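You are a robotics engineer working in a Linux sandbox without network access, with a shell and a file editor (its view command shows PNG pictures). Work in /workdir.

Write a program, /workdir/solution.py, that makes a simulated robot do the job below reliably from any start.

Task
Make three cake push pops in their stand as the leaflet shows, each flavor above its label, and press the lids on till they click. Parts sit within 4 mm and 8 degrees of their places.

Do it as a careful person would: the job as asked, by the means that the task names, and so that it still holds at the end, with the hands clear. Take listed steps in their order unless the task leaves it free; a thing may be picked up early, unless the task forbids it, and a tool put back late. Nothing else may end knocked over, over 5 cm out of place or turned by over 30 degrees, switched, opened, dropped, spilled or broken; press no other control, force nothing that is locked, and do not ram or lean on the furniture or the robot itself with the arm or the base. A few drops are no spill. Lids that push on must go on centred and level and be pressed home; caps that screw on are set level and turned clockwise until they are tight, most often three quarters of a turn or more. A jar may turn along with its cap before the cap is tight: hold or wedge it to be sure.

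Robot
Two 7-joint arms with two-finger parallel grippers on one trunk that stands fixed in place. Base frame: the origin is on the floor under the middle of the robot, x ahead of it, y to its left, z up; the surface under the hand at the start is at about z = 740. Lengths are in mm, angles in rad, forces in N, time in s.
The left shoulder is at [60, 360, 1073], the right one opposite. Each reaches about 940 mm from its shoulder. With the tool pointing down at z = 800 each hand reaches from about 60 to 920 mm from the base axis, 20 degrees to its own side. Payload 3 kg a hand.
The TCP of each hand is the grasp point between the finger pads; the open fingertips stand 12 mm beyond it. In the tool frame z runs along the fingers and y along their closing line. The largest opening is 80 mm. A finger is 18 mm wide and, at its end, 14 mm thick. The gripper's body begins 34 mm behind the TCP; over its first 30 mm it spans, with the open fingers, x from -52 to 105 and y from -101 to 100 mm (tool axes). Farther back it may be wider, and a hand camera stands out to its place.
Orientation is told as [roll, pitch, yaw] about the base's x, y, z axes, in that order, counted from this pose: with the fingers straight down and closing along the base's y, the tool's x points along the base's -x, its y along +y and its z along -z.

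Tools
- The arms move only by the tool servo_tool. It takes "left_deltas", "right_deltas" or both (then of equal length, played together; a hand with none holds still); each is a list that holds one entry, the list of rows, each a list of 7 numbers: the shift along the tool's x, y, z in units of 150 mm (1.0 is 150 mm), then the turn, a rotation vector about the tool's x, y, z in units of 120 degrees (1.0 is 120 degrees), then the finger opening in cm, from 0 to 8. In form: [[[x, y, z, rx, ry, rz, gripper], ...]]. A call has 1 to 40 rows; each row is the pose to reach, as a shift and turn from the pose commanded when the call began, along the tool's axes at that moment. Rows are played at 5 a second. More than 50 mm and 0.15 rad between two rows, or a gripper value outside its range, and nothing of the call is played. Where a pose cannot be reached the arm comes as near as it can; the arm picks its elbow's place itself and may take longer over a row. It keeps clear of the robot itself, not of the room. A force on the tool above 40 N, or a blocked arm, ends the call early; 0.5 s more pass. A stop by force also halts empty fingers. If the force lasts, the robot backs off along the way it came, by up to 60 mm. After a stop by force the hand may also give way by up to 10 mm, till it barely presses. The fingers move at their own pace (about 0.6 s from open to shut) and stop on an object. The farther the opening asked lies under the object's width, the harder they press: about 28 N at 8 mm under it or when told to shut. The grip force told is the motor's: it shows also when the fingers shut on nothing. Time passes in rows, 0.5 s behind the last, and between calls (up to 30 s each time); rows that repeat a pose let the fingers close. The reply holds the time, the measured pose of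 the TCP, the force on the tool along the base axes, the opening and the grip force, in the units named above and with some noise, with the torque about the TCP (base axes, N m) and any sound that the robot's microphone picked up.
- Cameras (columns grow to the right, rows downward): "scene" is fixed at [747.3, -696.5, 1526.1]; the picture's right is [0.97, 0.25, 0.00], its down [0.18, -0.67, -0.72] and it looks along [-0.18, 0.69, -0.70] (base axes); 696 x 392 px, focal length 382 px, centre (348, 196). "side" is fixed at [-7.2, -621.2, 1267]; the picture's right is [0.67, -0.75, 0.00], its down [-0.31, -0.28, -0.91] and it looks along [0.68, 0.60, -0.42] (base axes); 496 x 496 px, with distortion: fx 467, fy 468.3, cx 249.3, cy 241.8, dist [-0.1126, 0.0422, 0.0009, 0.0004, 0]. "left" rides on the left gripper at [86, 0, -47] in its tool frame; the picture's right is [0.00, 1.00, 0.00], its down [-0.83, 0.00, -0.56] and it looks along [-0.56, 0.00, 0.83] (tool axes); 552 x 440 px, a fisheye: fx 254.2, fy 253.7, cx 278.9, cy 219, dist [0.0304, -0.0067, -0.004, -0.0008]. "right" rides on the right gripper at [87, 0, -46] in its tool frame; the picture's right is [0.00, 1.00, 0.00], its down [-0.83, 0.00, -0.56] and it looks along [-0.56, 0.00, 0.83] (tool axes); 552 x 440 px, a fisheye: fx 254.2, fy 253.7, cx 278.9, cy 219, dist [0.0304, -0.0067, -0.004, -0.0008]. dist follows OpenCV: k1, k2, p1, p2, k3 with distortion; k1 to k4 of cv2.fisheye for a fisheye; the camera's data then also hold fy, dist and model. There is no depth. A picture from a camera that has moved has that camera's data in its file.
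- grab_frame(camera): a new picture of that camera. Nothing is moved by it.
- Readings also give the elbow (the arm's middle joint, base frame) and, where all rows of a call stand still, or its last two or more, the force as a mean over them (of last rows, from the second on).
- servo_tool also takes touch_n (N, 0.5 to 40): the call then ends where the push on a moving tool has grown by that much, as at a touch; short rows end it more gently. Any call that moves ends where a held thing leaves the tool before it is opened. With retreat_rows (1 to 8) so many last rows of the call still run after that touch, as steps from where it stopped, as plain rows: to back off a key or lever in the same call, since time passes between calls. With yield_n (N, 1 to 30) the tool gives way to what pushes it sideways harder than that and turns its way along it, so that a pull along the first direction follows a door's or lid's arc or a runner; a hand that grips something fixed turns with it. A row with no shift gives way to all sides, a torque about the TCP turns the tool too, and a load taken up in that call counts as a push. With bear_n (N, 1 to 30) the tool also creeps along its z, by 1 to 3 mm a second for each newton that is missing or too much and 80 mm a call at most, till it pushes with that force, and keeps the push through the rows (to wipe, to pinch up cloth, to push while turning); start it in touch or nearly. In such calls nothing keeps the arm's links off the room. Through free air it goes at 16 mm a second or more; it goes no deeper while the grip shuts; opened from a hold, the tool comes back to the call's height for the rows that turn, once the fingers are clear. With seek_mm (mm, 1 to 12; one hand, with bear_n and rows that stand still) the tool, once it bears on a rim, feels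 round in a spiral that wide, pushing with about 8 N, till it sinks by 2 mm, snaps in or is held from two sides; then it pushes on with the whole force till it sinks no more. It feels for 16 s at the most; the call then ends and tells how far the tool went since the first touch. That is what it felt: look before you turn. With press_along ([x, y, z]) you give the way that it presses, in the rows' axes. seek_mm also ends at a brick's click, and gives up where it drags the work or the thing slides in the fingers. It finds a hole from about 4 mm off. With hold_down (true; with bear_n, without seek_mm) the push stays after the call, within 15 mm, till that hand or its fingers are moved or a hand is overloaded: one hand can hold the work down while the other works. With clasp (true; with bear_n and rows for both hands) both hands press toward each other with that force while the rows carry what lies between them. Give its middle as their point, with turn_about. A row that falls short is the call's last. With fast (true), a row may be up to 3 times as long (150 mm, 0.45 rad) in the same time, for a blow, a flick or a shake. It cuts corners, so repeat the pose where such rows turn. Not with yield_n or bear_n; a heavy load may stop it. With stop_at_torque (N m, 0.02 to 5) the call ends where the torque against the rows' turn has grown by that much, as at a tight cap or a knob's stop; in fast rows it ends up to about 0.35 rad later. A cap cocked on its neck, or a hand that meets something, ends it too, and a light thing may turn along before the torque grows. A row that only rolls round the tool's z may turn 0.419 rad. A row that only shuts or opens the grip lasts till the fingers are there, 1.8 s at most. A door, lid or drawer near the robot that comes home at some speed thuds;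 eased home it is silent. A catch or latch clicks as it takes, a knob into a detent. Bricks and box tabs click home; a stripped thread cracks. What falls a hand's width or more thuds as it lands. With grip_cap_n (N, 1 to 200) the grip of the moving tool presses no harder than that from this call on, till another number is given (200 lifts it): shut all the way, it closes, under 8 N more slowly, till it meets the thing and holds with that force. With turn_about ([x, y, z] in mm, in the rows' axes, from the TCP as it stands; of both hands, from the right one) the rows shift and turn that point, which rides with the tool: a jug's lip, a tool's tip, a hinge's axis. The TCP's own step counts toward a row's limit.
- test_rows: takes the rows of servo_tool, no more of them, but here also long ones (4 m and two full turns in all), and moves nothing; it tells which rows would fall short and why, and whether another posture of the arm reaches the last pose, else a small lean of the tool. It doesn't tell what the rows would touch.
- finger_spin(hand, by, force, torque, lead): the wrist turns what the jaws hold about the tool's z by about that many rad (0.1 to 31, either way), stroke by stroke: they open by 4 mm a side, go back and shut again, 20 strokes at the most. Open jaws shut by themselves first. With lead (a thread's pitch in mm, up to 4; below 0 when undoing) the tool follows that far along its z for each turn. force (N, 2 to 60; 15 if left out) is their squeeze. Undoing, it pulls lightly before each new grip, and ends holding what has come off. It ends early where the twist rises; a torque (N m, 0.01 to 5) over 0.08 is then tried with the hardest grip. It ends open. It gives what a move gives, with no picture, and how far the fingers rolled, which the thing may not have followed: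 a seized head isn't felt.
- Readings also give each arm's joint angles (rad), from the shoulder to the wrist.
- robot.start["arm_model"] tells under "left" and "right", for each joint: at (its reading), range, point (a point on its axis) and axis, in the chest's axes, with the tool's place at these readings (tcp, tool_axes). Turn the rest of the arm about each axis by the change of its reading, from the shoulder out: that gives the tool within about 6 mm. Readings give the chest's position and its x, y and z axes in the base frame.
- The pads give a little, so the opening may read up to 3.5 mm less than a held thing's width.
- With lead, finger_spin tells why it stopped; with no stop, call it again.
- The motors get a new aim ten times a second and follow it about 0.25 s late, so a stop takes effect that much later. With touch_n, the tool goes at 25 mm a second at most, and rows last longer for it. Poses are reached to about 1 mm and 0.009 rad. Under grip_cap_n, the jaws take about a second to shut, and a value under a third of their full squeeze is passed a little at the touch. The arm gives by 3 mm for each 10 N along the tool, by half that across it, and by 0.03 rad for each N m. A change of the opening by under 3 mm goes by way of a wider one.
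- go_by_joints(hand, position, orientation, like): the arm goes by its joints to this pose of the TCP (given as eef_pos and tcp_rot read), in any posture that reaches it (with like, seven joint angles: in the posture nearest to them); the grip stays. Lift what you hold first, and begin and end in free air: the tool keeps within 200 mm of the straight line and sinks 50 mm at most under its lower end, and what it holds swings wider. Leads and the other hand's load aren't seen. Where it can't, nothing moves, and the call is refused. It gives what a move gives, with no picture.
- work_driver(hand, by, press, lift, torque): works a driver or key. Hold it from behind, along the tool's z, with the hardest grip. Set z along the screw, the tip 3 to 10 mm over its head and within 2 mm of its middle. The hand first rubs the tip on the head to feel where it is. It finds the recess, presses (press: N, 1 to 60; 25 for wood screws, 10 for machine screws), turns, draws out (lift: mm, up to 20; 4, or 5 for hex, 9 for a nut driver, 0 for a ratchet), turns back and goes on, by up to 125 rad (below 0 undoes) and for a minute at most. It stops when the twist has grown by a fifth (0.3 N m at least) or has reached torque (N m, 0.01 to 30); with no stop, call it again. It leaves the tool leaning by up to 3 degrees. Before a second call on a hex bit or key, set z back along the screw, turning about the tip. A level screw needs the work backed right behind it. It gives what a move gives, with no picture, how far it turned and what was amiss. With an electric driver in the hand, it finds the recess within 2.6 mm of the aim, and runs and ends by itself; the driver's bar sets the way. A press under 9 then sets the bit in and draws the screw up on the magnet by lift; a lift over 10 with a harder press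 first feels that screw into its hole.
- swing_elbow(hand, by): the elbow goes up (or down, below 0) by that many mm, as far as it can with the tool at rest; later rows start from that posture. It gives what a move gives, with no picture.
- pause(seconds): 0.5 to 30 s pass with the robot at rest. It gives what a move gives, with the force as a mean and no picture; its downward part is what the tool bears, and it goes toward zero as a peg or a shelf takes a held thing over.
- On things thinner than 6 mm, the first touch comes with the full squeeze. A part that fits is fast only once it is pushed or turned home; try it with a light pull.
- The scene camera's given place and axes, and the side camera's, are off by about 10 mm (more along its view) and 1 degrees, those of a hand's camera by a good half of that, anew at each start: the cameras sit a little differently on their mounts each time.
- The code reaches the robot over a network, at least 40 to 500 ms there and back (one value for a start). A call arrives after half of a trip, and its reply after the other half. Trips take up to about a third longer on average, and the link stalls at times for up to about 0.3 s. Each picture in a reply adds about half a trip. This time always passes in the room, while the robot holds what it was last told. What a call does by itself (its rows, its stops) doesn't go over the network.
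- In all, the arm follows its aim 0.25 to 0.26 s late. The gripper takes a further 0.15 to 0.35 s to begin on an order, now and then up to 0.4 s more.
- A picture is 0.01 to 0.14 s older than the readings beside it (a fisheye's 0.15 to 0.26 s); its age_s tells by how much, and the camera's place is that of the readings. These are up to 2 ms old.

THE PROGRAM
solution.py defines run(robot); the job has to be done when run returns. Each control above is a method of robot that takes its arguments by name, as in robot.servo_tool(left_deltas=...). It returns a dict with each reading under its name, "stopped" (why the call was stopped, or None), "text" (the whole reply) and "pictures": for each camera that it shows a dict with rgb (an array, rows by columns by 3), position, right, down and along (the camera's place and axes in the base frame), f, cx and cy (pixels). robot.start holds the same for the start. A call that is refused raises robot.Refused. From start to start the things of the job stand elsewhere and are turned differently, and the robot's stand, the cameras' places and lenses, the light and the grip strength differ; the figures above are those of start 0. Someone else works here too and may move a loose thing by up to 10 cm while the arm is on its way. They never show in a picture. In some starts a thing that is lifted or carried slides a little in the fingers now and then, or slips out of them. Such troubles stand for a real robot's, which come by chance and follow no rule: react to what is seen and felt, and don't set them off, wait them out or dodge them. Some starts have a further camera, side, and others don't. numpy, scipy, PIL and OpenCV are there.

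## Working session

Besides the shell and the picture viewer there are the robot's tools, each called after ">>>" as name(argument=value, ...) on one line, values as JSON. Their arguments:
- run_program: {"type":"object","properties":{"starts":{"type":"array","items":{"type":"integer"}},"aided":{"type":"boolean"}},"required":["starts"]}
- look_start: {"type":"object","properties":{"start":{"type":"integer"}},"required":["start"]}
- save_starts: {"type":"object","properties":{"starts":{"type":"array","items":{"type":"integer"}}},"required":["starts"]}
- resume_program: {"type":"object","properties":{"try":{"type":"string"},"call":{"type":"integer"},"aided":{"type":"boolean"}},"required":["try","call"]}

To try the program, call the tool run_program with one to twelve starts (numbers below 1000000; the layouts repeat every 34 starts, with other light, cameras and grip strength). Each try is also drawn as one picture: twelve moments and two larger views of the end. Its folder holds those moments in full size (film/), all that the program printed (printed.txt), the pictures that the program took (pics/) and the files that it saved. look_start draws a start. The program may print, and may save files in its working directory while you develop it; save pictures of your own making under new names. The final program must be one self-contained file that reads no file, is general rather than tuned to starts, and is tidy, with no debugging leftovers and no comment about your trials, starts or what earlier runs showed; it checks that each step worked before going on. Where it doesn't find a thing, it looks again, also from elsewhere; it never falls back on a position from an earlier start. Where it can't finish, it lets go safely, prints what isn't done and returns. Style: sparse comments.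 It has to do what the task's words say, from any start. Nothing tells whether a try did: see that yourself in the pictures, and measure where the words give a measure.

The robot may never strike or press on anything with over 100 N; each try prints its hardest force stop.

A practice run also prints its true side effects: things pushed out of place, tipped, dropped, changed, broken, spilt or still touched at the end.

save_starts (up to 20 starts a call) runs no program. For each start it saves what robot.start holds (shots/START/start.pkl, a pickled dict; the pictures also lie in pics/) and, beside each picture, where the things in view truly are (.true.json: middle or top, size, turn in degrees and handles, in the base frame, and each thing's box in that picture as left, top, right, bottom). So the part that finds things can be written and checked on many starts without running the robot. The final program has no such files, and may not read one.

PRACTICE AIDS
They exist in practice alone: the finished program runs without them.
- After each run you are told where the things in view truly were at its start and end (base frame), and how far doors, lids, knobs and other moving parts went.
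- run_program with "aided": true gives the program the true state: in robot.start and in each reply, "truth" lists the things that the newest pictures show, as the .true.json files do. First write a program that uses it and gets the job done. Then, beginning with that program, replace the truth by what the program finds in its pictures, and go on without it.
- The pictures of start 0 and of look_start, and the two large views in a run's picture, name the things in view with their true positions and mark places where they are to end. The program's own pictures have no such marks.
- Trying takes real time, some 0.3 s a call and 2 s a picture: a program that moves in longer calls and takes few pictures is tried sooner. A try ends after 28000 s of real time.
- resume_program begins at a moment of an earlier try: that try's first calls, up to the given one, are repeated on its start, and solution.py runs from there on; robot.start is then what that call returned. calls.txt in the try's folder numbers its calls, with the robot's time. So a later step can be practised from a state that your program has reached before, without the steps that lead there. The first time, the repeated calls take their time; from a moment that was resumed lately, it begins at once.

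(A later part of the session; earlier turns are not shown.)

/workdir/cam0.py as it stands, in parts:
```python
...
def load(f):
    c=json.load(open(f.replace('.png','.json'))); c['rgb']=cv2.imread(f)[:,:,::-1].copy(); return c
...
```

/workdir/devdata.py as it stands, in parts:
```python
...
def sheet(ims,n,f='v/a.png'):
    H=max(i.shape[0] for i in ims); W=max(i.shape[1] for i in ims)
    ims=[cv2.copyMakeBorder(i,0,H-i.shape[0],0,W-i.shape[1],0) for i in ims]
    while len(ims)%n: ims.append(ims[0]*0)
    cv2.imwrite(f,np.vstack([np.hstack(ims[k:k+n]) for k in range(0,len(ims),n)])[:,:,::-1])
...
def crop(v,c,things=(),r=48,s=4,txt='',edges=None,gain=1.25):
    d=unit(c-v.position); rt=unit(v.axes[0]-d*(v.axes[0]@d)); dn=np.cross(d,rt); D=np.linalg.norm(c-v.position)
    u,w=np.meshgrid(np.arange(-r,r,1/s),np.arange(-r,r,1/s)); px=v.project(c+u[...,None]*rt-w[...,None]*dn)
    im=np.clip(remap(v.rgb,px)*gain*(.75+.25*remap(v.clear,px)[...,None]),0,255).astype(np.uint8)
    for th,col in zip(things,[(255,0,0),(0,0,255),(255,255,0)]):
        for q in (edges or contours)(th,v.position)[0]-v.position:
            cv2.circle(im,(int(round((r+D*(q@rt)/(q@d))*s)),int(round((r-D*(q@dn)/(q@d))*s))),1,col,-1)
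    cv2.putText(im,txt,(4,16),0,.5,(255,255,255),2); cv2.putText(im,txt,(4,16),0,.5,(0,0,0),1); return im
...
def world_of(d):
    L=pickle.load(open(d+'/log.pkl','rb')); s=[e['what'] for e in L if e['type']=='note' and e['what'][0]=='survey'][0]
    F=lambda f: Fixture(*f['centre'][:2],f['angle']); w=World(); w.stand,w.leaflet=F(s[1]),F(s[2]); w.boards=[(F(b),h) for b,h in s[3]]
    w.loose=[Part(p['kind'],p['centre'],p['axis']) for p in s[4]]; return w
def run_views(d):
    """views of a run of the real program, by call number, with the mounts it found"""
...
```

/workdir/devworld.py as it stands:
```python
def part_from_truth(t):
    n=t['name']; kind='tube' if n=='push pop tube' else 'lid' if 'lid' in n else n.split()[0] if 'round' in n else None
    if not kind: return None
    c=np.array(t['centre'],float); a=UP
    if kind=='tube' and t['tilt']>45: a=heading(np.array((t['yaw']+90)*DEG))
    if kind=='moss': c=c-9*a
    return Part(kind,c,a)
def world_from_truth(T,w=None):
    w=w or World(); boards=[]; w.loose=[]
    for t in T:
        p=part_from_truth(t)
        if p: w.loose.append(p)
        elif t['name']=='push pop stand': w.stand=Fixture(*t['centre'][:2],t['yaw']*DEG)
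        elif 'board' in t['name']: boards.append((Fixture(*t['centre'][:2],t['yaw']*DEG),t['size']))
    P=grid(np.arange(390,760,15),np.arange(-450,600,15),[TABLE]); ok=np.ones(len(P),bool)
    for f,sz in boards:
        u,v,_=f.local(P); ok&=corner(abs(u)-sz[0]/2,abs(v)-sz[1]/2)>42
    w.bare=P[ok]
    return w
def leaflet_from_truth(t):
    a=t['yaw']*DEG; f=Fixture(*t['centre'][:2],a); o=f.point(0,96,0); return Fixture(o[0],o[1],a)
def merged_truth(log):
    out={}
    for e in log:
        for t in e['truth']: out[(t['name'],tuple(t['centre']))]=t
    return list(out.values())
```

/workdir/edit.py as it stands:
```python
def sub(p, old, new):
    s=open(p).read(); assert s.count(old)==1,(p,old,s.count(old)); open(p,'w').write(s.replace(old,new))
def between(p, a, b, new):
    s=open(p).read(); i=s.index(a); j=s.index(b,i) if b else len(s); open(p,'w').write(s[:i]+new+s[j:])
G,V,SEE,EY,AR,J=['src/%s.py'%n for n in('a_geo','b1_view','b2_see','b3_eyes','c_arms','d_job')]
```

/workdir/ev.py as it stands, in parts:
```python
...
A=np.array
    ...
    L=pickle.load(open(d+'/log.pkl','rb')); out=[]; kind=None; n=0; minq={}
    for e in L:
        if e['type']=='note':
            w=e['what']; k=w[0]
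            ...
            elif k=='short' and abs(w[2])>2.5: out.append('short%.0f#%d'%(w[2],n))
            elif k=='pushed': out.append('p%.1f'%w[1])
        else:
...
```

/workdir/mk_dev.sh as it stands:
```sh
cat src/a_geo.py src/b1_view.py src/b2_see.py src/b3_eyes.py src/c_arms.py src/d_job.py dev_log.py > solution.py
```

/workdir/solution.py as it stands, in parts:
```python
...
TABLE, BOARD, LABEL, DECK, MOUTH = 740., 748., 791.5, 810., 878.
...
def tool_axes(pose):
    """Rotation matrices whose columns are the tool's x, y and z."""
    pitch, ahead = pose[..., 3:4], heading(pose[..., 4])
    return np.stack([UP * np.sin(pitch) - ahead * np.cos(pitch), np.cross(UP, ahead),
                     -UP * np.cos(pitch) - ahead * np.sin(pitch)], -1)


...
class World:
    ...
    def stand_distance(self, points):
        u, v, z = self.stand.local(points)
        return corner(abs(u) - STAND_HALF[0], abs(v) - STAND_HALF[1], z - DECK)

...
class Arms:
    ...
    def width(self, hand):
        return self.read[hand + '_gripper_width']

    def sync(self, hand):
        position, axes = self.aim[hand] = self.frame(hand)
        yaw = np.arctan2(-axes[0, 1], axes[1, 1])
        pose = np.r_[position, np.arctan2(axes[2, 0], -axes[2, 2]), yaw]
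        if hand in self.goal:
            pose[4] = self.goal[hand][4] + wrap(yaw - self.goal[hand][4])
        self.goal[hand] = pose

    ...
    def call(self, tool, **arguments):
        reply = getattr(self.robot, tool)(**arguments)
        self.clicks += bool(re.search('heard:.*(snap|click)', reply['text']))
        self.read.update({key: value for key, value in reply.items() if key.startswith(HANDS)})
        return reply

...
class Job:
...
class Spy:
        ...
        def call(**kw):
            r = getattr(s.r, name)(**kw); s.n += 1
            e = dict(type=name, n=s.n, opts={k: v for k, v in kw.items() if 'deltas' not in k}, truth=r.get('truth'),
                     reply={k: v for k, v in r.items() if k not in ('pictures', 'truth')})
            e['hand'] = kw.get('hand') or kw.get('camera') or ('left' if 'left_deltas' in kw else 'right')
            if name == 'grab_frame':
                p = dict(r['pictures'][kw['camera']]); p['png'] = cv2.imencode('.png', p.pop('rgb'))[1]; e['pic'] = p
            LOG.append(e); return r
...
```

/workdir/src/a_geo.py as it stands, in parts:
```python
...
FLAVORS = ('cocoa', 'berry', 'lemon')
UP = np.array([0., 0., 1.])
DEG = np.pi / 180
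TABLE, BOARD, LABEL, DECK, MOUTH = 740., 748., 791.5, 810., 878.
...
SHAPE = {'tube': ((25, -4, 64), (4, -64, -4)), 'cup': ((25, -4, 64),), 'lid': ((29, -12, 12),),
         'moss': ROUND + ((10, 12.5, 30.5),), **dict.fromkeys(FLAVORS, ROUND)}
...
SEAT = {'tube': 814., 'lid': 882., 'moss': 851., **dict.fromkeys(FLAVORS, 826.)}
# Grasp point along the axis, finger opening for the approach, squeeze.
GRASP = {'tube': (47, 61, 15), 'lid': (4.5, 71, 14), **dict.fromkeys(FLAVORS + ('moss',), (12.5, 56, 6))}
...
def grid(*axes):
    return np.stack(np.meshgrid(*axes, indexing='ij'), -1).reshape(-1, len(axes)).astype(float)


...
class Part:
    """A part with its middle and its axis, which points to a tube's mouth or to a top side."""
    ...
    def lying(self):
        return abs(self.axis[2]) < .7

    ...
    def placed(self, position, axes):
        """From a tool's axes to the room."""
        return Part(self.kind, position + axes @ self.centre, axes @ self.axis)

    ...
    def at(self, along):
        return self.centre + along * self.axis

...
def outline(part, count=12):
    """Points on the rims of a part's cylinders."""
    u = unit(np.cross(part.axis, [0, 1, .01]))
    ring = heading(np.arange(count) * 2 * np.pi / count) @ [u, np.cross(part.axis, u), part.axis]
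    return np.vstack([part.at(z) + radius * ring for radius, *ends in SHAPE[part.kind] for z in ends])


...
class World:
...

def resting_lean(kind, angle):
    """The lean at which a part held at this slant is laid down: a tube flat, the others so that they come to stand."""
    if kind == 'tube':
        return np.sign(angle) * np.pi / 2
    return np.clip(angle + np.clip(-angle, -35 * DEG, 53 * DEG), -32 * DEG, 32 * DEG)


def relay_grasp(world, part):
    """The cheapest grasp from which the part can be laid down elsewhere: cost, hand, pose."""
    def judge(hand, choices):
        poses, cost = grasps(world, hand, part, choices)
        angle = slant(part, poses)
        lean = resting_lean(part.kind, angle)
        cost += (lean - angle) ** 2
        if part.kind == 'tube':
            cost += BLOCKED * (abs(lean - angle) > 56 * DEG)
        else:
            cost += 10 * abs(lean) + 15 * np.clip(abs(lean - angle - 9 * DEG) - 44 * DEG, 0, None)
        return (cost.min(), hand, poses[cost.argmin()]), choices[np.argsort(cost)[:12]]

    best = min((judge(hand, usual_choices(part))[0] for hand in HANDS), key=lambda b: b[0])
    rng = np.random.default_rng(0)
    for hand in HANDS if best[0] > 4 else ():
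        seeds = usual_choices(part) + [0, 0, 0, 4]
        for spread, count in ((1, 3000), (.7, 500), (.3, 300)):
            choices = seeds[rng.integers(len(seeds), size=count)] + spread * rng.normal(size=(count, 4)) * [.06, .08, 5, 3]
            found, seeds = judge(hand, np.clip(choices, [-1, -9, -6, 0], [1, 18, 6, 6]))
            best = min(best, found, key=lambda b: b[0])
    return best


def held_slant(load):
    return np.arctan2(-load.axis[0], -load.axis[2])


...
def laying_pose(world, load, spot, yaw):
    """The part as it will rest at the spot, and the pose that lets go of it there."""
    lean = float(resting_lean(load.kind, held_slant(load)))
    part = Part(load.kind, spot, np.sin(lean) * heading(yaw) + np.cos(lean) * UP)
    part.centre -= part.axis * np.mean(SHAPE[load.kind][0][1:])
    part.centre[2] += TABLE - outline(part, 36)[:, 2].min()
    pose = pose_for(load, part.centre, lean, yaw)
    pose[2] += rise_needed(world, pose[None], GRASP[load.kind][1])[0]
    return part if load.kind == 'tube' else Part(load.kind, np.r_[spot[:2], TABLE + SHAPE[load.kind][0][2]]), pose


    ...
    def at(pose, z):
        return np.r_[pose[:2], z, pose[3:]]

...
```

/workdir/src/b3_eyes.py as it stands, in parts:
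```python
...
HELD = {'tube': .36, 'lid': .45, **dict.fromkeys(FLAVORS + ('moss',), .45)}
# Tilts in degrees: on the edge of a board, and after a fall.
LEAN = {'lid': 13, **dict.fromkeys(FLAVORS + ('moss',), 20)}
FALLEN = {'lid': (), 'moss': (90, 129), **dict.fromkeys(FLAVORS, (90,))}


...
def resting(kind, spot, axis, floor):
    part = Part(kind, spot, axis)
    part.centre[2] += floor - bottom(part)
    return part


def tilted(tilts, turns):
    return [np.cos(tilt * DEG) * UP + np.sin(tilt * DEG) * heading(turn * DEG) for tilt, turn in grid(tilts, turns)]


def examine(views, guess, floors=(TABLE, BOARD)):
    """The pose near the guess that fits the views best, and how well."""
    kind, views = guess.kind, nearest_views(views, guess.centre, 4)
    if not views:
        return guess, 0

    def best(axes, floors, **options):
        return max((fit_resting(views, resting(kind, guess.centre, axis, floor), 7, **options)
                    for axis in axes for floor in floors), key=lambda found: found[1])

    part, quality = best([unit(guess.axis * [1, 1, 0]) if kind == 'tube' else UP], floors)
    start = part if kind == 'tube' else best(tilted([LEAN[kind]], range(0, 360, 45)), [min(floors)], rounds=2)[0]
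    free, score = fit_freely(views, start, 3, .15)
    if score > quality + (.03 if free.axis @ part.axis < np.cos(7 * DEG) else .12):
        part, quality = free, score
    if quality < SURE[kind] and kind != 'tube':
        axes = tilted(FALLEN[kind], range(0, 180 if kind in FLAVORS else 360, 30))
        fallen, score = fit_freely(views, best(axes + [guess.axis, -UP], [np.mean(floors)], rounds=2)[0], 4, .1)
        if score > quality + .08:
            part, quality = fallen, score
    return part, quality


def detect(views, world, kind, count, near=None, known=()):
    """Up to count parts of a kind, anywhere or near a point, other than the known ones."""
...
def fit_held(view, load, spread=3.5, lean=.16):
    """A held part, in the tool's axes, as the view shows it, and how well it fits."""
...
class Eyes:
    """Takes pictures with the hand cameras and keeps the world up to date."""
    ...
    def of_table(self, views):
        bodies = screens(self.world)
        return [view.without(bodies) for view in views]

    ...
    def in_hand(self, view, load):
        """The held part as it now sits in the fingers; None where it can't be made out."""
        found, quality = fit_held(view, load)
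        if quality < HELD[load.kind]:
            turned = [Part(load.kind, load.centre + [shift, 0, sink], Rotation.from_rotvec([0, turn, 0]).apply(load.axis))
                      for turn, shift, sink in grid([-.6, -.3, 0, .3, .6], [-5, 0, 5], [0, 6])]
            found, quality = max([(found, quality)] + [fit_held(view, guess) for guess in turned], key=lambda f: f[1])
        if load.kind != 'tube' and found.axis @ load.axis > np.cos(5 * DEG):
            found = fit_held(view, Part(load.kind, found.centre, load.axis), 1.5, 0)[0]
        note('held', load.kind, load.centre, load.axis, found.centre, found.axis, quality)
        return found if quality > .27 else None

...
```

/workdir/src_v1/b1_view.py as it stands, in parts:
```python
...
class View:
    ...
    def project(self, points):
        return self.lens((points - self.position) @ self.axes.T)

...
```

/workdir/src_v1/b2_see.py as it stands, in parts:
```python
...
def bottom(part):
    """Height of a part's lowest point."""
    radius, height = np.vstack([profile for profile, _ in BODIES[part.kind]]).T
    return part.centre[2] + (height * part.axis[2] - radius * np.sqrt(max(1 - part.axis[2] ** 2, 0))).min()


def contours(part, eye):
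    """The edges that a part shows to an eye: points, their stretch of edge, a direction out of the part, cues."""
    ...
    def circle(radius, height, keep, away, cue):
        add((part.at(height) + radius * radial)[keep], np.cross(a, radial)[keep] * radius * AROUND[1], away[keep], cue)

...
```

View /workdir/v/a.png

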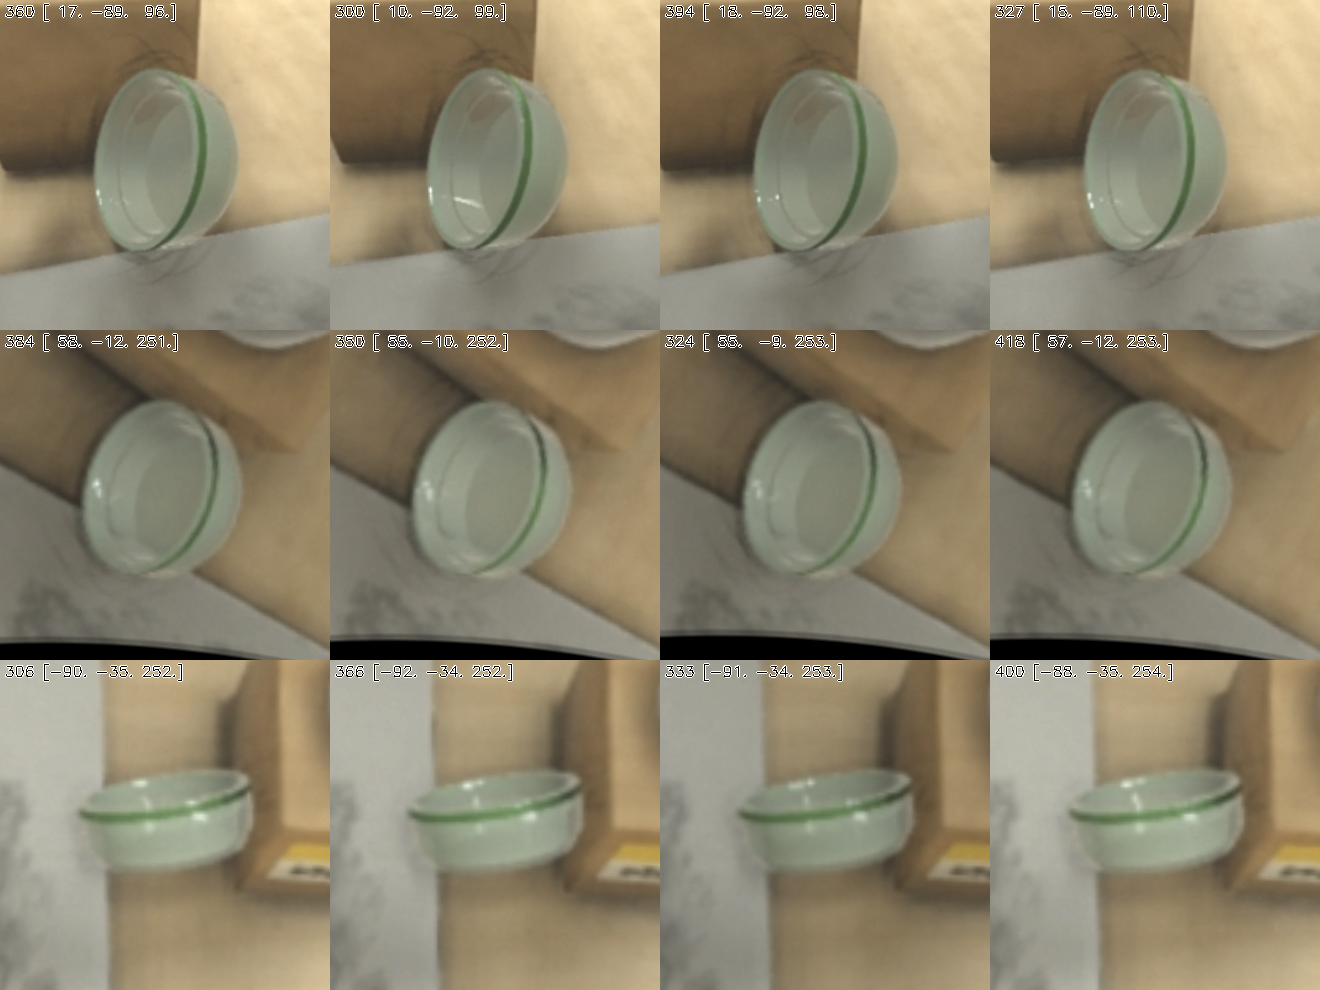

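```bash
cd /workdir && export OMP_NUM_THREADS=1 && cat > t_x.py <<'EOF'
exec(open('devdata.py').read())
get,L=run_views('runs/017_start30')
ims=[]
for n in (38,49):
    v=get(n); i=[i for i,e in enumerate(L) if e.get('n')==n][0]; w=L[i+1]['what']
    prior=Part('tube',w[2],w[3]); found=Part('tube',w[4],w[5])
    for turn in (-.1,-.05,0,.05,.1):
        g=Part('tube',Rotation.from_rotvec([0,turn,0]).apply(prior.centre),Rotation.from_rotvec([0,turn,0]).apply(prior.axis))
        f,q=fit_held(v,g,2,.02); print(n,turn,f.centre,np.degrees(held_slant(f)).round(1),round(q,3))
    im=cv2.resize(v.rgb,None,fx=1.5,fy=1.5); im2=im.copy()
    for t,c in ((found,(255,0,0)),(Part('tube',[40.45,1.5,23.5],[-.87,0,-.5]),(0,0,255))):
        for p in (v.project(contours(t.placed(*v.frame),v.position)[0])*1.5).round().astype(int): cv2.circle(im2,tuple(map(int,p)),1,c,-1)
    ims+=[im[:520,200:680],im2[:520,200:680]]
sheet(ims,4)
EOF
python3 t_x.py
```

```text
38 -0.1 [39.56  1.92 26.48] 57.6 0.395
38 -0.05 [39.61  1.9  26.52] 57.7 0.397
38 0 [41.67  1.97 23.64] 59.5 0.424
38 0.05 [38.97  1.84 22.09] 64.1 0.386
38 0.1 [43.98  1.93 22.91] 66.3 0.321
49 -0.1 [39.74  1.34 25.97] 58.0 0.384
49 -0.05 [41.59  1.66 24.18] 60.2 0.417
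49 0 [39.21  1.42 21.05] 63.6 0.401
49 0.05 [39.33  1.44 20.9 ] 63.9 0.401
49 0.1 [42.86  1.5  22.32] 69.8 0.299
```

View /workdir/v/a.png

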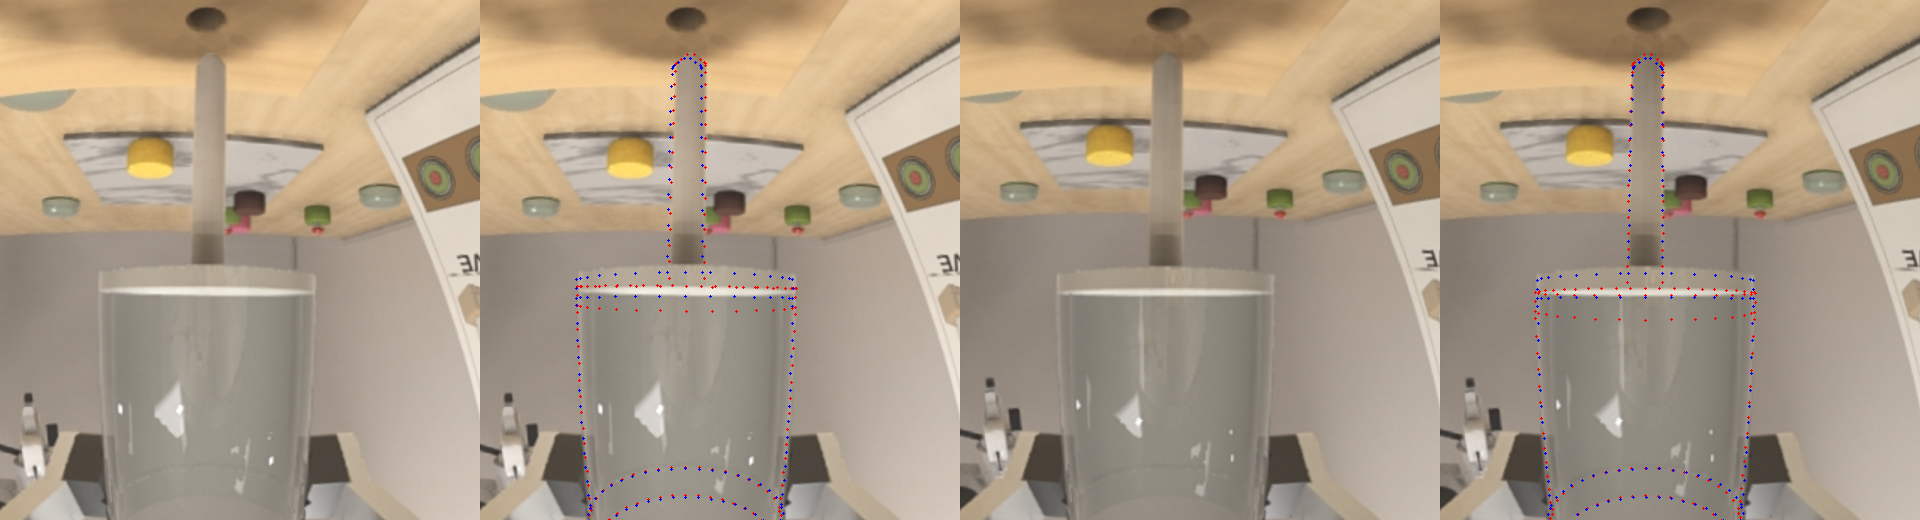

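```bash
cd /workdir && export OMP_NUM_THREADS=1 && cat > t_held.py <<'EOF'
exec(open('devdata.py').read())
def pivoted(load,turn,slide=0):
    R=Rotation.from_rotvec([0,turn,0]); return Part(load.kind,R.apply(load.at(slide)),R.apply(load.axis))
def multi(v,load):
    c=[fit_held(v,load)]+[fit_held(v,pivoted(load,t,s),2,.03) for t,s in grid([-.05,0,.05],[-2,2])]
    return max(c,key=lambda f:f[1])
res=[]
for d in sorted(glob.glob('runs/01[3578]_*')):
    get,L=run_views(d); first=True
    for i,e in enumerate(L):
        if e['type']=='note' and e['what'][0]=='plan': first=True
        if e.get('tag')=='align' and L[i+1]['what'][1]=='tube' and first:
            first=False; v=get(e['n']); w=L[i+1]['what']; prior=Part('tube',w[2],w[3])
            t=[t for t in v.truth if t['name']=='push pop tube' and t['centre'][2]>850]
            if not t: continue
            t=t[0]; t0=time.time(); row=[]
            for f,q in ((Part('tube',w[4],w[5]),w[6]),multi(v,prior)):
                p=f.placed(*v.frame); row+=[np.linalg.norm(p.centre-t['centre']),abs(np.degrees(np.arccos(p.axis[2]))-t['tilt']),q]
            res.append(row)
            if max(row[0],row[3])>2.2 or max(row[1],row[4])>1.5: print(d[5:],e['n'],np.round(row,2),round(np.degrees(held_slant(prior))),round(time.time()-t0,1))
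res=np.array(res); print(len(res),res.mean(0),res.max(0))
EOF
time python3 t_held.py
```

```text
013_start11 37 [1.92 0.26 0.46 2.39 0.42 0.47] 45 1.1
013_start12 38 [3.04 2.42 0.39 1.85 0.1  0.42] 60 0.9
013_start14 54 [1.56 0.79 0.45 2.51 0.56 0.46] 45 0.8
013_start14 71 [2.63 0.51 0.45 2.35 0.67 0.45] 60 1.0
013_start15 38 [3.17 0.07 0.47 2.54 0.17 0.47] 60 1.0
013_start15 71 [2.9  0.53 0.44 2.82 0.46 0.44] 45 0.8
013_start15 103 [3.17 0.35 0.43 3.18 0.46 0.44] 45 1.0
013_start21 37 [3.31 0.1  0.46 3.75 0.28 0.46] 45 0.8
013_start21 55 [2.34 0.03 0.49 2.19 0.07 0.49] 53 0.9
013_start21 87 [3.27 0.12 0.44 3.27 0.12 0.44] 45 0.7
013_start6 72 [0.81 0.2  0.43 2.61 0.31 0.44] 45 0.8
013_start9 54 [2.58 0.61 0.44 2.58 0.61 0.44] 53 0.8
013_start9 71 [2.5  0.55 0.46 2.31 0.7  0.46] 60 0.7
015_start27 53 [2.25 0.19 0.43 2.38 0.12 0.43] 45 0.7
015_start27 68 [2.27 0.38 0.44 2.37 0.17 0.45] 52 0.8
017_start2 37 [2.1  0.05 0.43 2.38 0.07 0.43] 53 0.7
017_start2 55 [2.79 0.24 0.45 2.18 0.68 0.46] 52 0.7
017_start30 38 [3.76 1.46 0.39 2.06 0.2  0.42] 60 0.8
017_start30 85 [2.95 0.37 0.46 2.79 0.33 0.46] 45 0.7
017_start31 55 [2.71 0.58 0.5  2.72 0.48 0.5 ] 45 0.8
017_start31 72 [2.73 0.43 0.46 2.42 0.12 0.46] 53 0.8
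017_start59 37 [2.33 0.35 0.5  2.23 0.32 0.51] 37 0.7
017_start59 71 [2.75 0.5  0.52 2.75 0.5  0.52] 38 0.7
018_start27 53 [2.49 0.3  0.49 2.42 0.27 0.49] 45 0.8
018_start59 37 [2.28 0.39 0.49 2.22 0.44 0.49] 37 1.4
018_start59 54 [2.17 0.06 0.52 2.27 0.13 0.53] 38 1.2
018_start93 55 [2.66 0.04 0.53 2.64 0.02 0.53] 38 1.0
018_start93 72 [2.27 0.72 0.51 2.17 0.76 0.52] 38 1.2
83 [1.81 0.4  0.46 1.79 0.39 0.46] [3.76 2.42 0.53 3.75 0.96 0.53]
real	2m2.818s
user	2m0.953s
sys	0m1.632s
```

```bash
cd /workdir && export OMP_NUM_THREADS=1 && cat > e1.py <<'EOF'
exec(open('edit.py').read())
between(G, "def resting_lean(", "def relay_grasp(", '''def resting_lean(kind, angle):
    """The lean at which a part held at this slant is laid down: so that it comes to stand, else on its side."""
    lean = angle + np.clip(-angle, -40 * DEG, 57 * DEG)
    return np.where((kind == 'tube') | (abs(lean) > 48 * DEG), np.sign(angle) * ON_SIDE[kind] * DEG,
                    np.clip(lean, -38 * DEG, 38 * DEG))


''')
sub(G, "15 * np.clip(abs(lean - angle - 9 * DEG) - 44 * DEG, 0, None)", "15 * np.clip(abs(lean - angle - 9 * DEG) - 46 * DEG, 0, None)")
sub(G, "# Grasp point along", "# Tilt in degrees when lying.\nON_SIDE = {'tube': 90, 'lid': 121, 'moss': 129, **dict.fromkeys(FLAVORS, 90)}\n# Grasp point along")
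sub(G, """    part.centre[2] += TABLE - outline(part, 36)[:, 2].min()
""", """    part.centre[2] += TABLE - bottom(part)
""")
sub(G, """    return part if load.kind == 'tube' else Part(load.kind, np.r_[spot[:2], TABLE + SHAPE[load.kind][0][2]]), pose""",
"""    return part if part.lying else resting(load.kind, spot, UP, TABLE), pose""")
sub(EY, """# Tilts in degrees: on the edge of a board, and after a fall.
LEAN = {'lid': 13, **dict.fromkeys(FLAVORS + ('moss',), 20)}
FALLEN = {'lid': (), 'moss': (90, 129), **dict.fromkeys(FLAVORS, (90,))}
""", """# Tilt in degrees on the edge of a board.
LEAN = {'lid': 13, **dict.fromkeys(FLAVORS + ('moss',), 20)}
""")
sub(EY, "tilted(FALLEN[kind], range(", "tilted(sorted({90, ON_SIDE[kind]}), range(")
between(EY, "        found, quality = fit_held(view, load)\n", "        if load.kind != 'tube' and found.axis", '''        def refit(fits, turns, shifts, *spreads):
            guesses = [Part(load.kind, load.centre + [shift, 0, sink], Rotation.from_rotvec([0, turn, 0]).apply(load.axis))
                       for turn, shift, sink in grid(turns, *shifts)]
            return max(fits + [fit_held(view, guess, *spreads) for guess in guesses], key=lambda f: f[1])

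        found, quality = fit_held(view, load)
        if load.kind == 'tube':
            # The cup's bottom and the plunger on it are easily mistaken for one another.
            found, quality = refit([(found, quality)], [0], ([-2.5, 0, 2.5], [-2, 2]), 2, .03)
        if quality < HELD[load.kind]:
            found, quality = refit([(found, quality)], [-.6, -.3, 0, .3, .6], ([-5, 0, 5], [0, 6]))
''')
EOF
python3 e1.py && cat > t_x.py <<'EOF'
exec(open('devdata.py').read())
for d,ns in (('runs/017_start30',(38,40,49)),('runs/013_start12',(38,))):
  get,L=run_views(d)
  for n in ns:
    v=get(n); i=[i for i,e in enumerate(L) if e.get('n')==n][0]; w=L[i+1]['what']
    def note(*a): print(n,a[3],a[4],np.degrees(held_slant(Part('tube',a[4],a[5]))),a[6])
    Eyes(None,None).in_hand(v,Part('tube',w[2],w[3]))
def note(*a): print(a)
get,L=run_views('runs/017_start3'); w=world_of('runs/017_start3'); w.loose=[]; w.filled=[['tube']]*3
E=Eyes(None,w); c=np.array([661,-93,765.]); ims=[]
for ns in ((292,),(292,295),(300,),(306,),(324,),(295,306,324)):
    vs=E.of_table([get(n) for n in ns]); t0=time.time()
    f=detect(vs,w,'lid',1,c); print(ns,time.time()-t0)
    ims.append(crop(vs[-1],c,f,r=55,s=3))
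sheet(ims,3)
EOF
python3 t_x.py
```

```text
38 [-0.87  0.   -0.5 ] [41.73  1.97 23.58] 59.56429370038191 0.42579760782231
40 [-0.89 -0.01 -0.46] [42.25  1.66 23.08] 59.60511285856511 0.4199591359387709
49 [-0.9  -0.   -0.44] [41.81  1.38 23.76] 60.45107231066406 0.4166564986270199
38 [-0.87  0.   -0.5 ] [43.37  2.13 25.25] 60.33560532798063 0.42147530444121695
('candidate', 'lid', array([ 811., -143.,  758.]), np.float32(0.457187), np.float64(0.5609017134733965), array([ 814.05, -129.01,  751.8 ]), array([0., 0., 1.]))
(292,) 0.374178409576416
('candidate', 'lid', array([667., -95., 758.]), np.float32(0.49015826), np.float64(0.6047196701099565), array([657.89, -89.02, 769.46]), array([-0.84,  0.16, -0.52]))
(292, 295) 1.4123961925506592
('candidate', 'lid', array([667., -97., 758.]), np.float32(0.5426624), np.float64(0.5947775275802055), array([660.65, -92.03, 765.01]), array([-0.83,  0.2 , -0.52]))
(300,) 1.5622923374176025
('candidate', 'lid', array([663., -91., 758.]), np.float32(0.5125243), np.float64(0.6849829374898768), array([662.49, -90.99, 762.72]), array([-0.82,  0.18, -0.54]))
(306,) 1.383728265762329
('candidate', 'lid', array([667., -95., 758.]), np.float32(0.6905613), np.float64(0.629279626684794), array([661.51, -92.45, 766.54]), array([-0.82,  0.16, -0.55]))
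(324,) 1.5731375217437744
('candidate', 'lid', array([667., -93., 758.]), np.float32(0.59077233), np.float64(0.6329734433966681), array([661.29, -91.95, 765.8 ]), array([-0.82,  0.17, -0.54]))
(295, 306, 324) 3.4692533016204834
```

View /workdir/v/a.png

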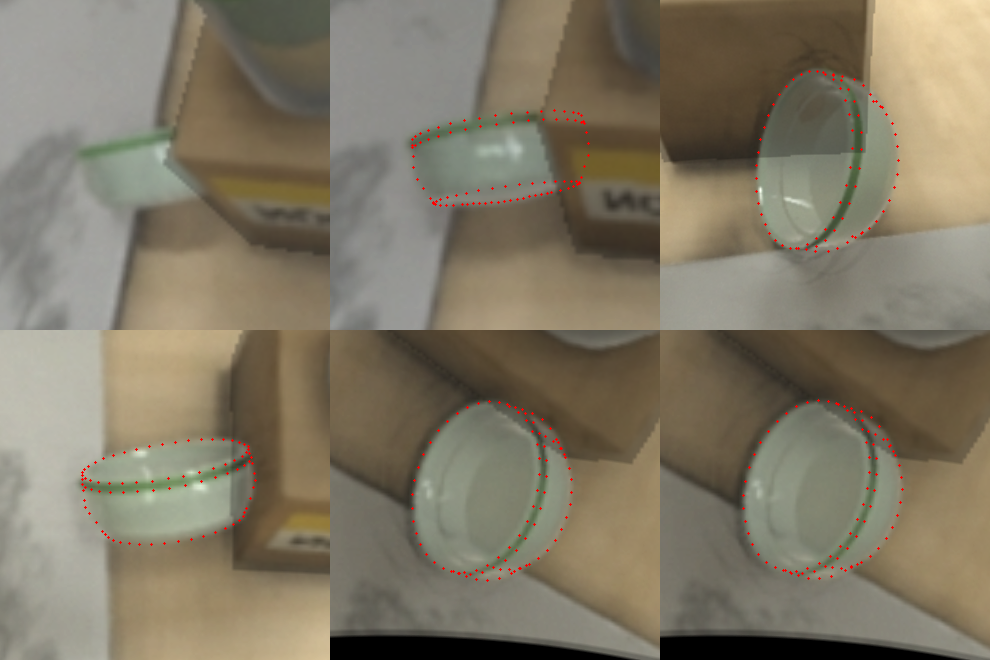

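```bash
cd /workdir && cat > dev_drop.py <<'EOF'


RNG = np.random.default_rng()
DROPS = dict(left=6, near=.025, far=.003)
old_init, old_play = Job.__init__, Arms.play
def drop_init(self, robot):
    old_init(self, robot); self.arms.job = self; self.arms.dropped = {}
Job.__init__ = drop_init
def drop_play(self, hand, poses, **options):
    job = self.job
    if job.load and not options and DROPS['left'] and self.dropped.get(job.load.kind, 0) < (1 if job.load.kind in FLAVORS else 2):
        flat = poses[:, :3] * [1, 1, 0] + UP * DECK
        p = np.where(job.world.stand_distance(flat) < 25, DROPS['near'], DROPS['far']) * (poses[:, 2] > 830)
        p *= np.r_[0, np.linalg.norm(np.diff(poses[:, :3], axis=0), axis=1) > 3]
        hit = np.flatnonzero(RNG.random(len(p)) < p)
        if len(hit):
            k = hit[0]; DROPS['left'] -= 1; self.dropped[job.load.kind] = self.dropped.get(job.load.kind, 0) + 1
            poses = np.vstack([poses[:k + 1], poses[[k, k, k]]])[:40]
            position, axes = self.aim[hand]
            turns = Rotation.from_matrix(axes.T @ tool_axes(poses)).as_rotvec()
            wide = np.where(np.arange(len(poses)) >= k - 2, min(self.width(hand) + 20, 80) / 10, 0)
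            rows = np.column_stack([(poses[:, :3] - position) @ axes / 150, turns / (120 * DEG), wide])
            self.call('servo_tool', **{hand + '_deltas': [rows.tolist()]})
            self.opening[hand] = wide[-1] * 10
            self.sync(hand)
            note('drop', job.load.kind, self.goal[hand][:3])
            return 'dropped'
    return old_play(self, hand, poses, **options)
Arms.play = drop_play
EOF
python3 - <<'EOF'
s=open('/workdir/ev.py').read()
s=s.replace("            elif k=='pushed':","""            elif k=='drop':
                before=[t for f in L[:L.index(e) if 0 else idx] for t in (f.get('truth') or []) if w[1] in t['name'] and 'board' not in t['name']]
                new=[t for f in L[idx:] for t in (f.get('truth') or []) if w[1] in t['name'] and 'board' not in t['name'] and all(np.linalg.norm(A(t['centre'])-b['centre'])>2.5 for b in before)]
                out.append('DROP#%d%s->%s'%(n,w[2],new and (A(new[0]['centre']),new[0]['tilt']) and '%s/%d'%(A(new[0]['centre']),new[0]['tilt'])))
            elif k=='pushed':""").replace("    for e in L:\n","    for idx,e in enumerate(L):\n").replace("L.index(e) if 0 else idx","idx")
open('/workdir/ev.py','w').write(s)
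EOF
sh mk_dev.sh && cat dev_drop.py >> solution.py && python3 -c "import ast;ast.parse(open('solution.py').read())"
```

```text
(no output)
```

>>> run_program(starts=[0,4,5,8,10,16], aided=true)

```text
start 0: the program ran to its end; ended at 1218 s after 394 calls; force stops 0; side effects: none; picture: runs/019_start0/film.png
truly, at the start (base frame, mm): push pop stand middle [583.0, 126.0, 775.0], turned -13.0 degrees; push pop tube middle [621.0, 335.0, 773.0], turned -64.0 degrees; push pop tube middle [585.0, 409.0, 773.0], turned -64.0 degrees; push pop tube middle [547.0, 486.0, 773.0], turned -64.0 degrees; cocoa sponge round middle [496.0, -75.0, 752.0], turned 77.0 degrees; berry sponge round middle [687.0, -2.0, 752.0], turned -84.0 degrees; lemon sponge round middle [480.0, -154.0, 752.0], turned -150.0 degrees; moss sponge round middle [851.0, -208.0, 761.0], turned 16.0 degrees; moss sponge round middle [945.0, -268.0, 761.0], turned -108.0 degrees; moss sponge round middle [680.0, -88.0, 769.0], turned 32.0 degrees; push pop lid middle [595.0, -346.0, 752.0], turned -133.0 degrees; push pop lid middle [588.0, 0.0, 752.0], turned -45.0 degrees; push pop lid middle [669.0, -242.0, 760.0], turned 128.0 degrees; marble tube board middle [589.0, 413.0, 748.0], turned -64.0 degrees; marble sponge board middle [668.0, -180.0, 744.0], turned -90.0 degrees
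truly, at the end (base frame, mm): push pop stand middle [583.0, 126.0, 775.0], turned -13.0 degrees; push pop tube middle [585.0, 126.0, 814.0], turned -170.0 degrees; push pop tube middle [501.0, 146.0, 814.0], turned -177.0 degrees; push pop tube middle [666.0, 107.0, 814.0], turned 171.0 degrees; cocoa sponge round middle [501.0, 146.0, 826.0], turned 79.0 degrees; berry sponge round middle [584.0, 126.0, 826.0], turned -59.0 degrees; lemon sponge round middle [665.0, 107.0, 826.0], turned -152.0 degrees; moss sponge round middle [665.0, 106.0, 860.0], turned 12.0 degrees; moss sponge round middle [584.0, 125.0, 860.0], turned 73.0 degrees; moss sponge round middle [501.0, 146.0, 860.0], turned 43.0 degrees; push pop lid middle [501.0, 146.0, 882.0], turned -99.0 degrees; push pop lid middle [666.0, 107.0, 882.0], turned -59.0 degrees; push pop lid middle [585.0, 126.0, 882.0], turned 130.0 degrees; marble tube board middle [589.0, 413.0, 748.0], turned -64.0 degrees

start 4: the program ran to its end; ended at 892 s after 313 calls; force stops 0; side effects: none; picture: runs/019_start4/film.png
truly, at the start (base frame, mm): push pop stand middle [549.0, 236.0, 775.0], turned -166.0 degrees; push pop tube middle [740.0, 405.0, 773.0], turned -75.0 degrees; push pop tube middle [718.0, 484.0, 773.0], turned -75.0 degrees; push pop tube middle [696.0, 567.0, 773.0], turned -75.0 degrees; cocoa sponge round middle [772.0, -16.0, 758.0], turned -98.0 degrees; berry sponge round middle [543.0, 48.0, 759.0], turned -60.0 degrees; lemon sponge round middle [519.0, -178.0, 760.0], turned -56.0 degrees; moss sponge round middle [809.0, -171.0, 761.0], turned -102.0 degrees; moss sponge round middle [908.0, -153.0, 761.0], turned -123.0 degrees; moss sponge round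 middle [605.0, 121.0, 761.0], turned 105.0 degrees; push pop lid middle [751.0, 229.0, 752.0], turned -107.0 degrees; push pop lid middle [623.0, -94.0, 760.0], turned 73.0 degrees; push pop lid middle [624.0, -239.0, 752.0], turned -56.0 degrees; marble sponge board middle [633.0, -87.0, 744.0], turned -97.0 degrees
truly, at the end (base frame, mm): push pop stand middle [549.0, 236.0, 775.0], turned -166.0 degrees; push pop tube middle [548.0, 236.0, 814.0], turned -145.0 degrees; push pop tube middle [467.0, 215.0, 814.0], turned -146.0 degrees; push pop tube middle [631.0, 256.0, 814.0], turned -179.0 degrees; cocoa sponge round middle [632.0, 256.0, 826.0], turned -26.0 degrees; berry sponge round middle [548.0, 235.0, 826.0], turned -63.0 degrees; lemon sponge round middle [468.0, 215.0, 826.0], turned -57.0 degrees; moss sponge round middle [548.0, 236.0, 860.0], turned -104.0 degrees; moss sponge round middle [466.0, 215.0, 860.0], turned 33.0 degrees; moss sponge round middle [630.0, 256.0, 860.0], turned 103.0 degrees; push pop lid middle [631.0, 256.0, 882.0], turned -108.0 degrees; push pop lid middle [548.0, 236.0, 882.0], turned 73.0 degrees; push pop lid middle [467.0, 215.0, 882.0], turned -101.0 degrees

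start 5: the program ran to its end; ended at 1046 s after 372 calls; force stops 0; side effects: none; picture: runs/019_start5/film.png
truly, at the start (base frame, mm): push pop stand middle [566.0, 57.0, 775.0], turned -88.0 degrees; push pop tube middle [723.0, 116.0, 773.0], turned -92.0 degrees; push pop tube middle [727.0, 198.0, 773.0], turned -92.0 degrees; push pop tube middle [730.0, 284.0, 773.0], turned -92.0 degrees; cocoa sponge round middle [716.0, -415.0, 757.0], turned 15.0 degrees; berry sponge round middle [536.0, -222.0, 752.0], turned -53.0 degrees; lemon sponge round middle [675.0, -217.0, 760.0], turned -47.0 degrees; moss sponge round middle [668.0, -110.0, 761.0], turned 159.0 degrees; moss sponge round middle [668.0, 0.0, 761.0], turned -163.0 degrees; moss sponge round middle [922.0, -288.0, 761.0], turned 156.0 degrees; push pop lid middle [818.0, -47.0, 752.0], turned -2.0 degrees; push pop lid middle [666.0, -308.0, 760.0], turned 90.0 degrees; push pop lid middle [425.0, -246.0, 752.0], turned 116.0 degrees; marble tube board middle [733.0, 200.0, 748.0], turned -92.0 degrees; marble sponge board middle [718.0, -280.0, 744.0], turned -90.0 degrees
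truly, at the end (base frame, mm): push pop stand middle [566.0, 57.0, 775.0], turned -88.0 degrees; push pop tube middle [567.0, 57.0, 814.0], turned -172.0 degrees; push pop tube middle [563.0, 142.0, 814.0], turned 53.0 degrees; push pop tube middle [568.0, -28.0, 814.0], turned -11.0 degrees; cocoa sponge round middle [564.0, 141.0, 826.0], turned 66.0 degrees; berry sponge round middle [566.0, 57.0, 826.0], turned 1.0 degrees; lemon sponge round middle [568.0, -28.0, 826.0], turned -46.0 degrees; moss sponge round middle [567.0, -29.0, 860.0], turned 160.0 degrees; moss sponge round middle [566.0, 59.0, 860.0], turned -161.0 degrees; moss sponge round middle [563.0, 143.0, 860.0], turned -111.0 degrees; push pop lid middle [567.0, 57.0, 882.0], turned -66.0 degrees; push pop lid middle [568.0, -28.0, 882.0], turned 120.0 degrees; push pop lid middle [563.0, 142.0, 882.0], turned 120.0 degrees

start 8: the program ran to its end; ended at 1023 s after 375 calls; force stops 0; side effects: none; picture: runs/019_start8/film.png
truly, at the start (base frame, mm): push pop stand middle [636.0, -61.0, 775.0], turned -72.0 degrees; push pop tube middle [661.0, 178.0, 773.0], turned -99.0 degrees; push pop tube middle [673.0, 259.0, 773.0], turned -99.0 degrees; push pop tube middle [686.0, 345.0, 773.0], turned -99.0 degrees; cocoa sponge round middle [539.0, -259.0, 759.0], turned 125.0 degrees; berry sponge round middle [519.0, 25.0, 752.0], turned -82.0 degrees; lemon sponge round middle [906.0, -375.0, 752.0], turned -84.0 degrees; moss sponge round middle [479.0, -88.0, 761.0], turned 103.0 degrees; moss sponge round middle [393.0, -288.0, 761.0], turned 18.0 degrees; moss sponge round middle [633.0, -366.0, 769.0], turned 145.0 degrees; push pop lid middle [769.0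, -107.0, 752.0], turned 26.0 degrees; push pop lid middle [768.0, -210.0, 757.0], turned -157.0 degrees; push pop lid middle [828.0, -383.0, 752.0], turned 24.0 degrees; marble sponge board middle [665.0, -332.0, 744.0], turned -89.0 degrees; marble tube board middle [680.0, 261.0, 748.0], turned -99.0 degrees; push pop leaflet middle [924.0, -57.0, 873.0], turned -89.0 degrees
truly, at the end (base frame, mm): push pop stand middle [636.0, -61.0, 775.0], turned -72.0 degrees; push pop tube middle [636.0, -62.0, 814.0], turned 159.0 degrees; push pop tube middle [610.0, 20.0, 814.0], turned 73.0 degrees; push pop tube middle [662.0, -143.0, 814.0], turned 142.0 degrees; cocoa sponge round middle [609.0, 22.0, 826.0], turned 129.0 degrees; berry sponge round middle [636.0, -62.0, 826.0], turned -87.0 degrees; lemon sponge round middle [662.0, -142.0, 826.0], turned -6.0 degrees; moss sponge round middle [635.0, -61.0, 860.0], turned 106.0 degrees; moss sponge round middle [611.0, 21.0, 860.0], turned 21.0 degrees; moss sponge round middle [661.0, -143.0, 860.0], turned 148.0 degrees; push pop lid middle [610.0, 20.0, 882.0], turned 26.0 degrees; push pop lid middle [636.0, -62.0, 882.0], turned -132.0 degrees; push pop lid middle [662.0, -143.0, 882.0], turned 4.0 degrees

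start 10: the program ran to its end; ended at 622 s after 233 calls; force stops 0; side effects: none; picture: runs/019_start10/film.png
truly, at the start (base frame, mm): push pop stand middle [518.0, 252.0, 775.0], turned 160.0 degrees; push pop tube middle [543.0, 461.0, 773.0], turned -114.0 degrees; push pop tube middle [576.0, 536.0, 773.0], turned -114.0 degrees; push pop tube middle [611.0, 615.0, 773.0], turned -114.0 degrees; cocoa sponge round middle [401.0, -69.0, 752.0], turned -153.0 degrees; berry sponge round middle [696.0, 197.0, 752.0], turned -89.0 degrees; lemon sponge round middle [651.0, -192.0, 752.0], turned 56.0 degrees; moss sponge round middle [449.0, 88.0, 761.0], turned 150.0 degrees; moss sponge round middle [705.0, 291.0, 761.0], turned 24.0 degrees; moss sponge round middle [811.0, -191.0, 761.0], turned -71.0 degrees; push pop lid middle [737.0, 39.0, 760.0], turned 142.0 degrees; push pop lid middle [591.0, 37.0, 760.0], turned 94.0 degrees; push pop lid middle [877.0, -21.0, 752.0], turned -56.0 degrees; marble sponge board middle [668.0, -30.0, 744.0], turned -90.0 degrees
truly, at the end (base frame, mm): push pop stand middle [518.0, 252.0, 775.0], turned 160.0 degrees; push pop tube middle [439.0, 282.0, 814.0], turned -165.0 degrees; push pop tube middle [519.0, 252.0, 814.0], turned -159.0 degrees; push pop tube middle [599.0, 223.0, 814.0], turned 177.0 degrees; cocoa sponge round middle [598.0, 223.0, 826.0], turned -150.0 degrees; berry sponge round middle [521.0, 252.0, 826.0], turned -94.0 degrees; lemon sponge round middle [438.0, 281.0, 826.0], turned -9.0 degrees; moss sponge round middle [449.0, 88.0, 761.0], turned 150.0 degrees; moss sponge round middle [604.0, 219.0, 885.0], turned 35.0 degrees; moss sponge round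 middle [811.0, -191.0, 761.0], turned -71.0 degrees; push pop lid middle [737.0, 39.0, 760.0], turned 142.0 degrees; push pop lid middle [591.0, 37.0, 760.0], turned 94.0 degrees; push pop lid middle [877.0, -21.0, 752.0], turned -56.0 degrees; marble tube board middle [583.0, 536.0, 748.0], turned -114.0 degrees
Stopped: a moss is nowhere to be seen
Not done: push pop 1 lacks its moss round, lid
Not done: push pop 2 lacks its moss round, lid
Not done: push pop 3 lacks its moss round, lid

start 16: the program ran to its end; ended at 904 s after 318 calls; force stops 0; side effects: none; picture: runs/019_start16/film.png
truly, at the start (base frame, mm): push pop stand middle [648.0, 339.0, 775.0], turned -4.0 degrees; push pop tube middle [640.0, 474.0, 773.0], turned -68.0 degrees; push pop tube middle [609.0, 550.0, 773.0], turned -68.0 degrees; push pop tube middle [576.0, 630.0, 773.0], turned -68.0 degrees; cocoa sponge round middle [543.0, -9.0, 759.0], turned -14.0 degrees; berry sponge round middle [617.0, 161.0, 752.0], turned 126.0 degrees; lemon sponge round middle [668.0, -29.0, 760.0], turned 94.0 degrees; moss sponge round middle [442.0, 235.0, 761.0], turned 128.0 degrees; moss sponge round middle [759.0, 214.0, 761.0], turned 106.0 degrees; moss sponge round middle [858.0, -22.0, 761.0], turned 83.0 degrees; push pop lid middle [762.0, 130.0, 752.0], turned 165.0 degrees; push pop lid middle [693.0, -113.0, 760.0], turned 96.0 degrees; push pop lid middle [691.0, -220.0, 752.0], turned -125.0 degrees; marble sponge board middle [668.0, -30.0, 744.0], turned -90.0 degrees; marble tube board middle [613.0, 554.0, 748.0], turned -68.0 degrees
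truly, at the end (base frame, mm): push pop stand middle [648.0, 339.0, 775.0], turned -4.0 degrees; push pop tube middle [733.0, 333.0, 814.0], turned -145.0 degrees; push pop tube middle [648.0, 340.0, 814.0], turned -143.0 degrees; push pop tube middle [563.0, 344.0, 814.0], turned -160.0 degrees; cocoa sponge round middle [565.0, 344.0, 826.0], turned -14.0 degrees; berry sponge round middle [648.0, 339.0, 826.0], turned 122.0 degrees; lemon sponge round middle [734.0, 332.0, 826.0], turned 95.0 degrees; moss sponge round middle [648.0, 340.0, 860.0], turned 125.0 degrees; moss sponge round middle [733.0, 332.0, 860.0], turned 103.0 degrees; moss sponge round middle [563.0, 345.0, 860.0], turned 132.0 degrees; push pop lid middle [733.0, 333.0, 882.0], turned 162.0 degrees; push pop lid middle [563.0, 344.0, 882.0], turned 165.0 degrees; push pop lid middle [648.0, 340.0, 882.0], turned -162.0 degrees; marble tube board middle [613.0, 554.0, 748.0], turned -68.0 degrees
```

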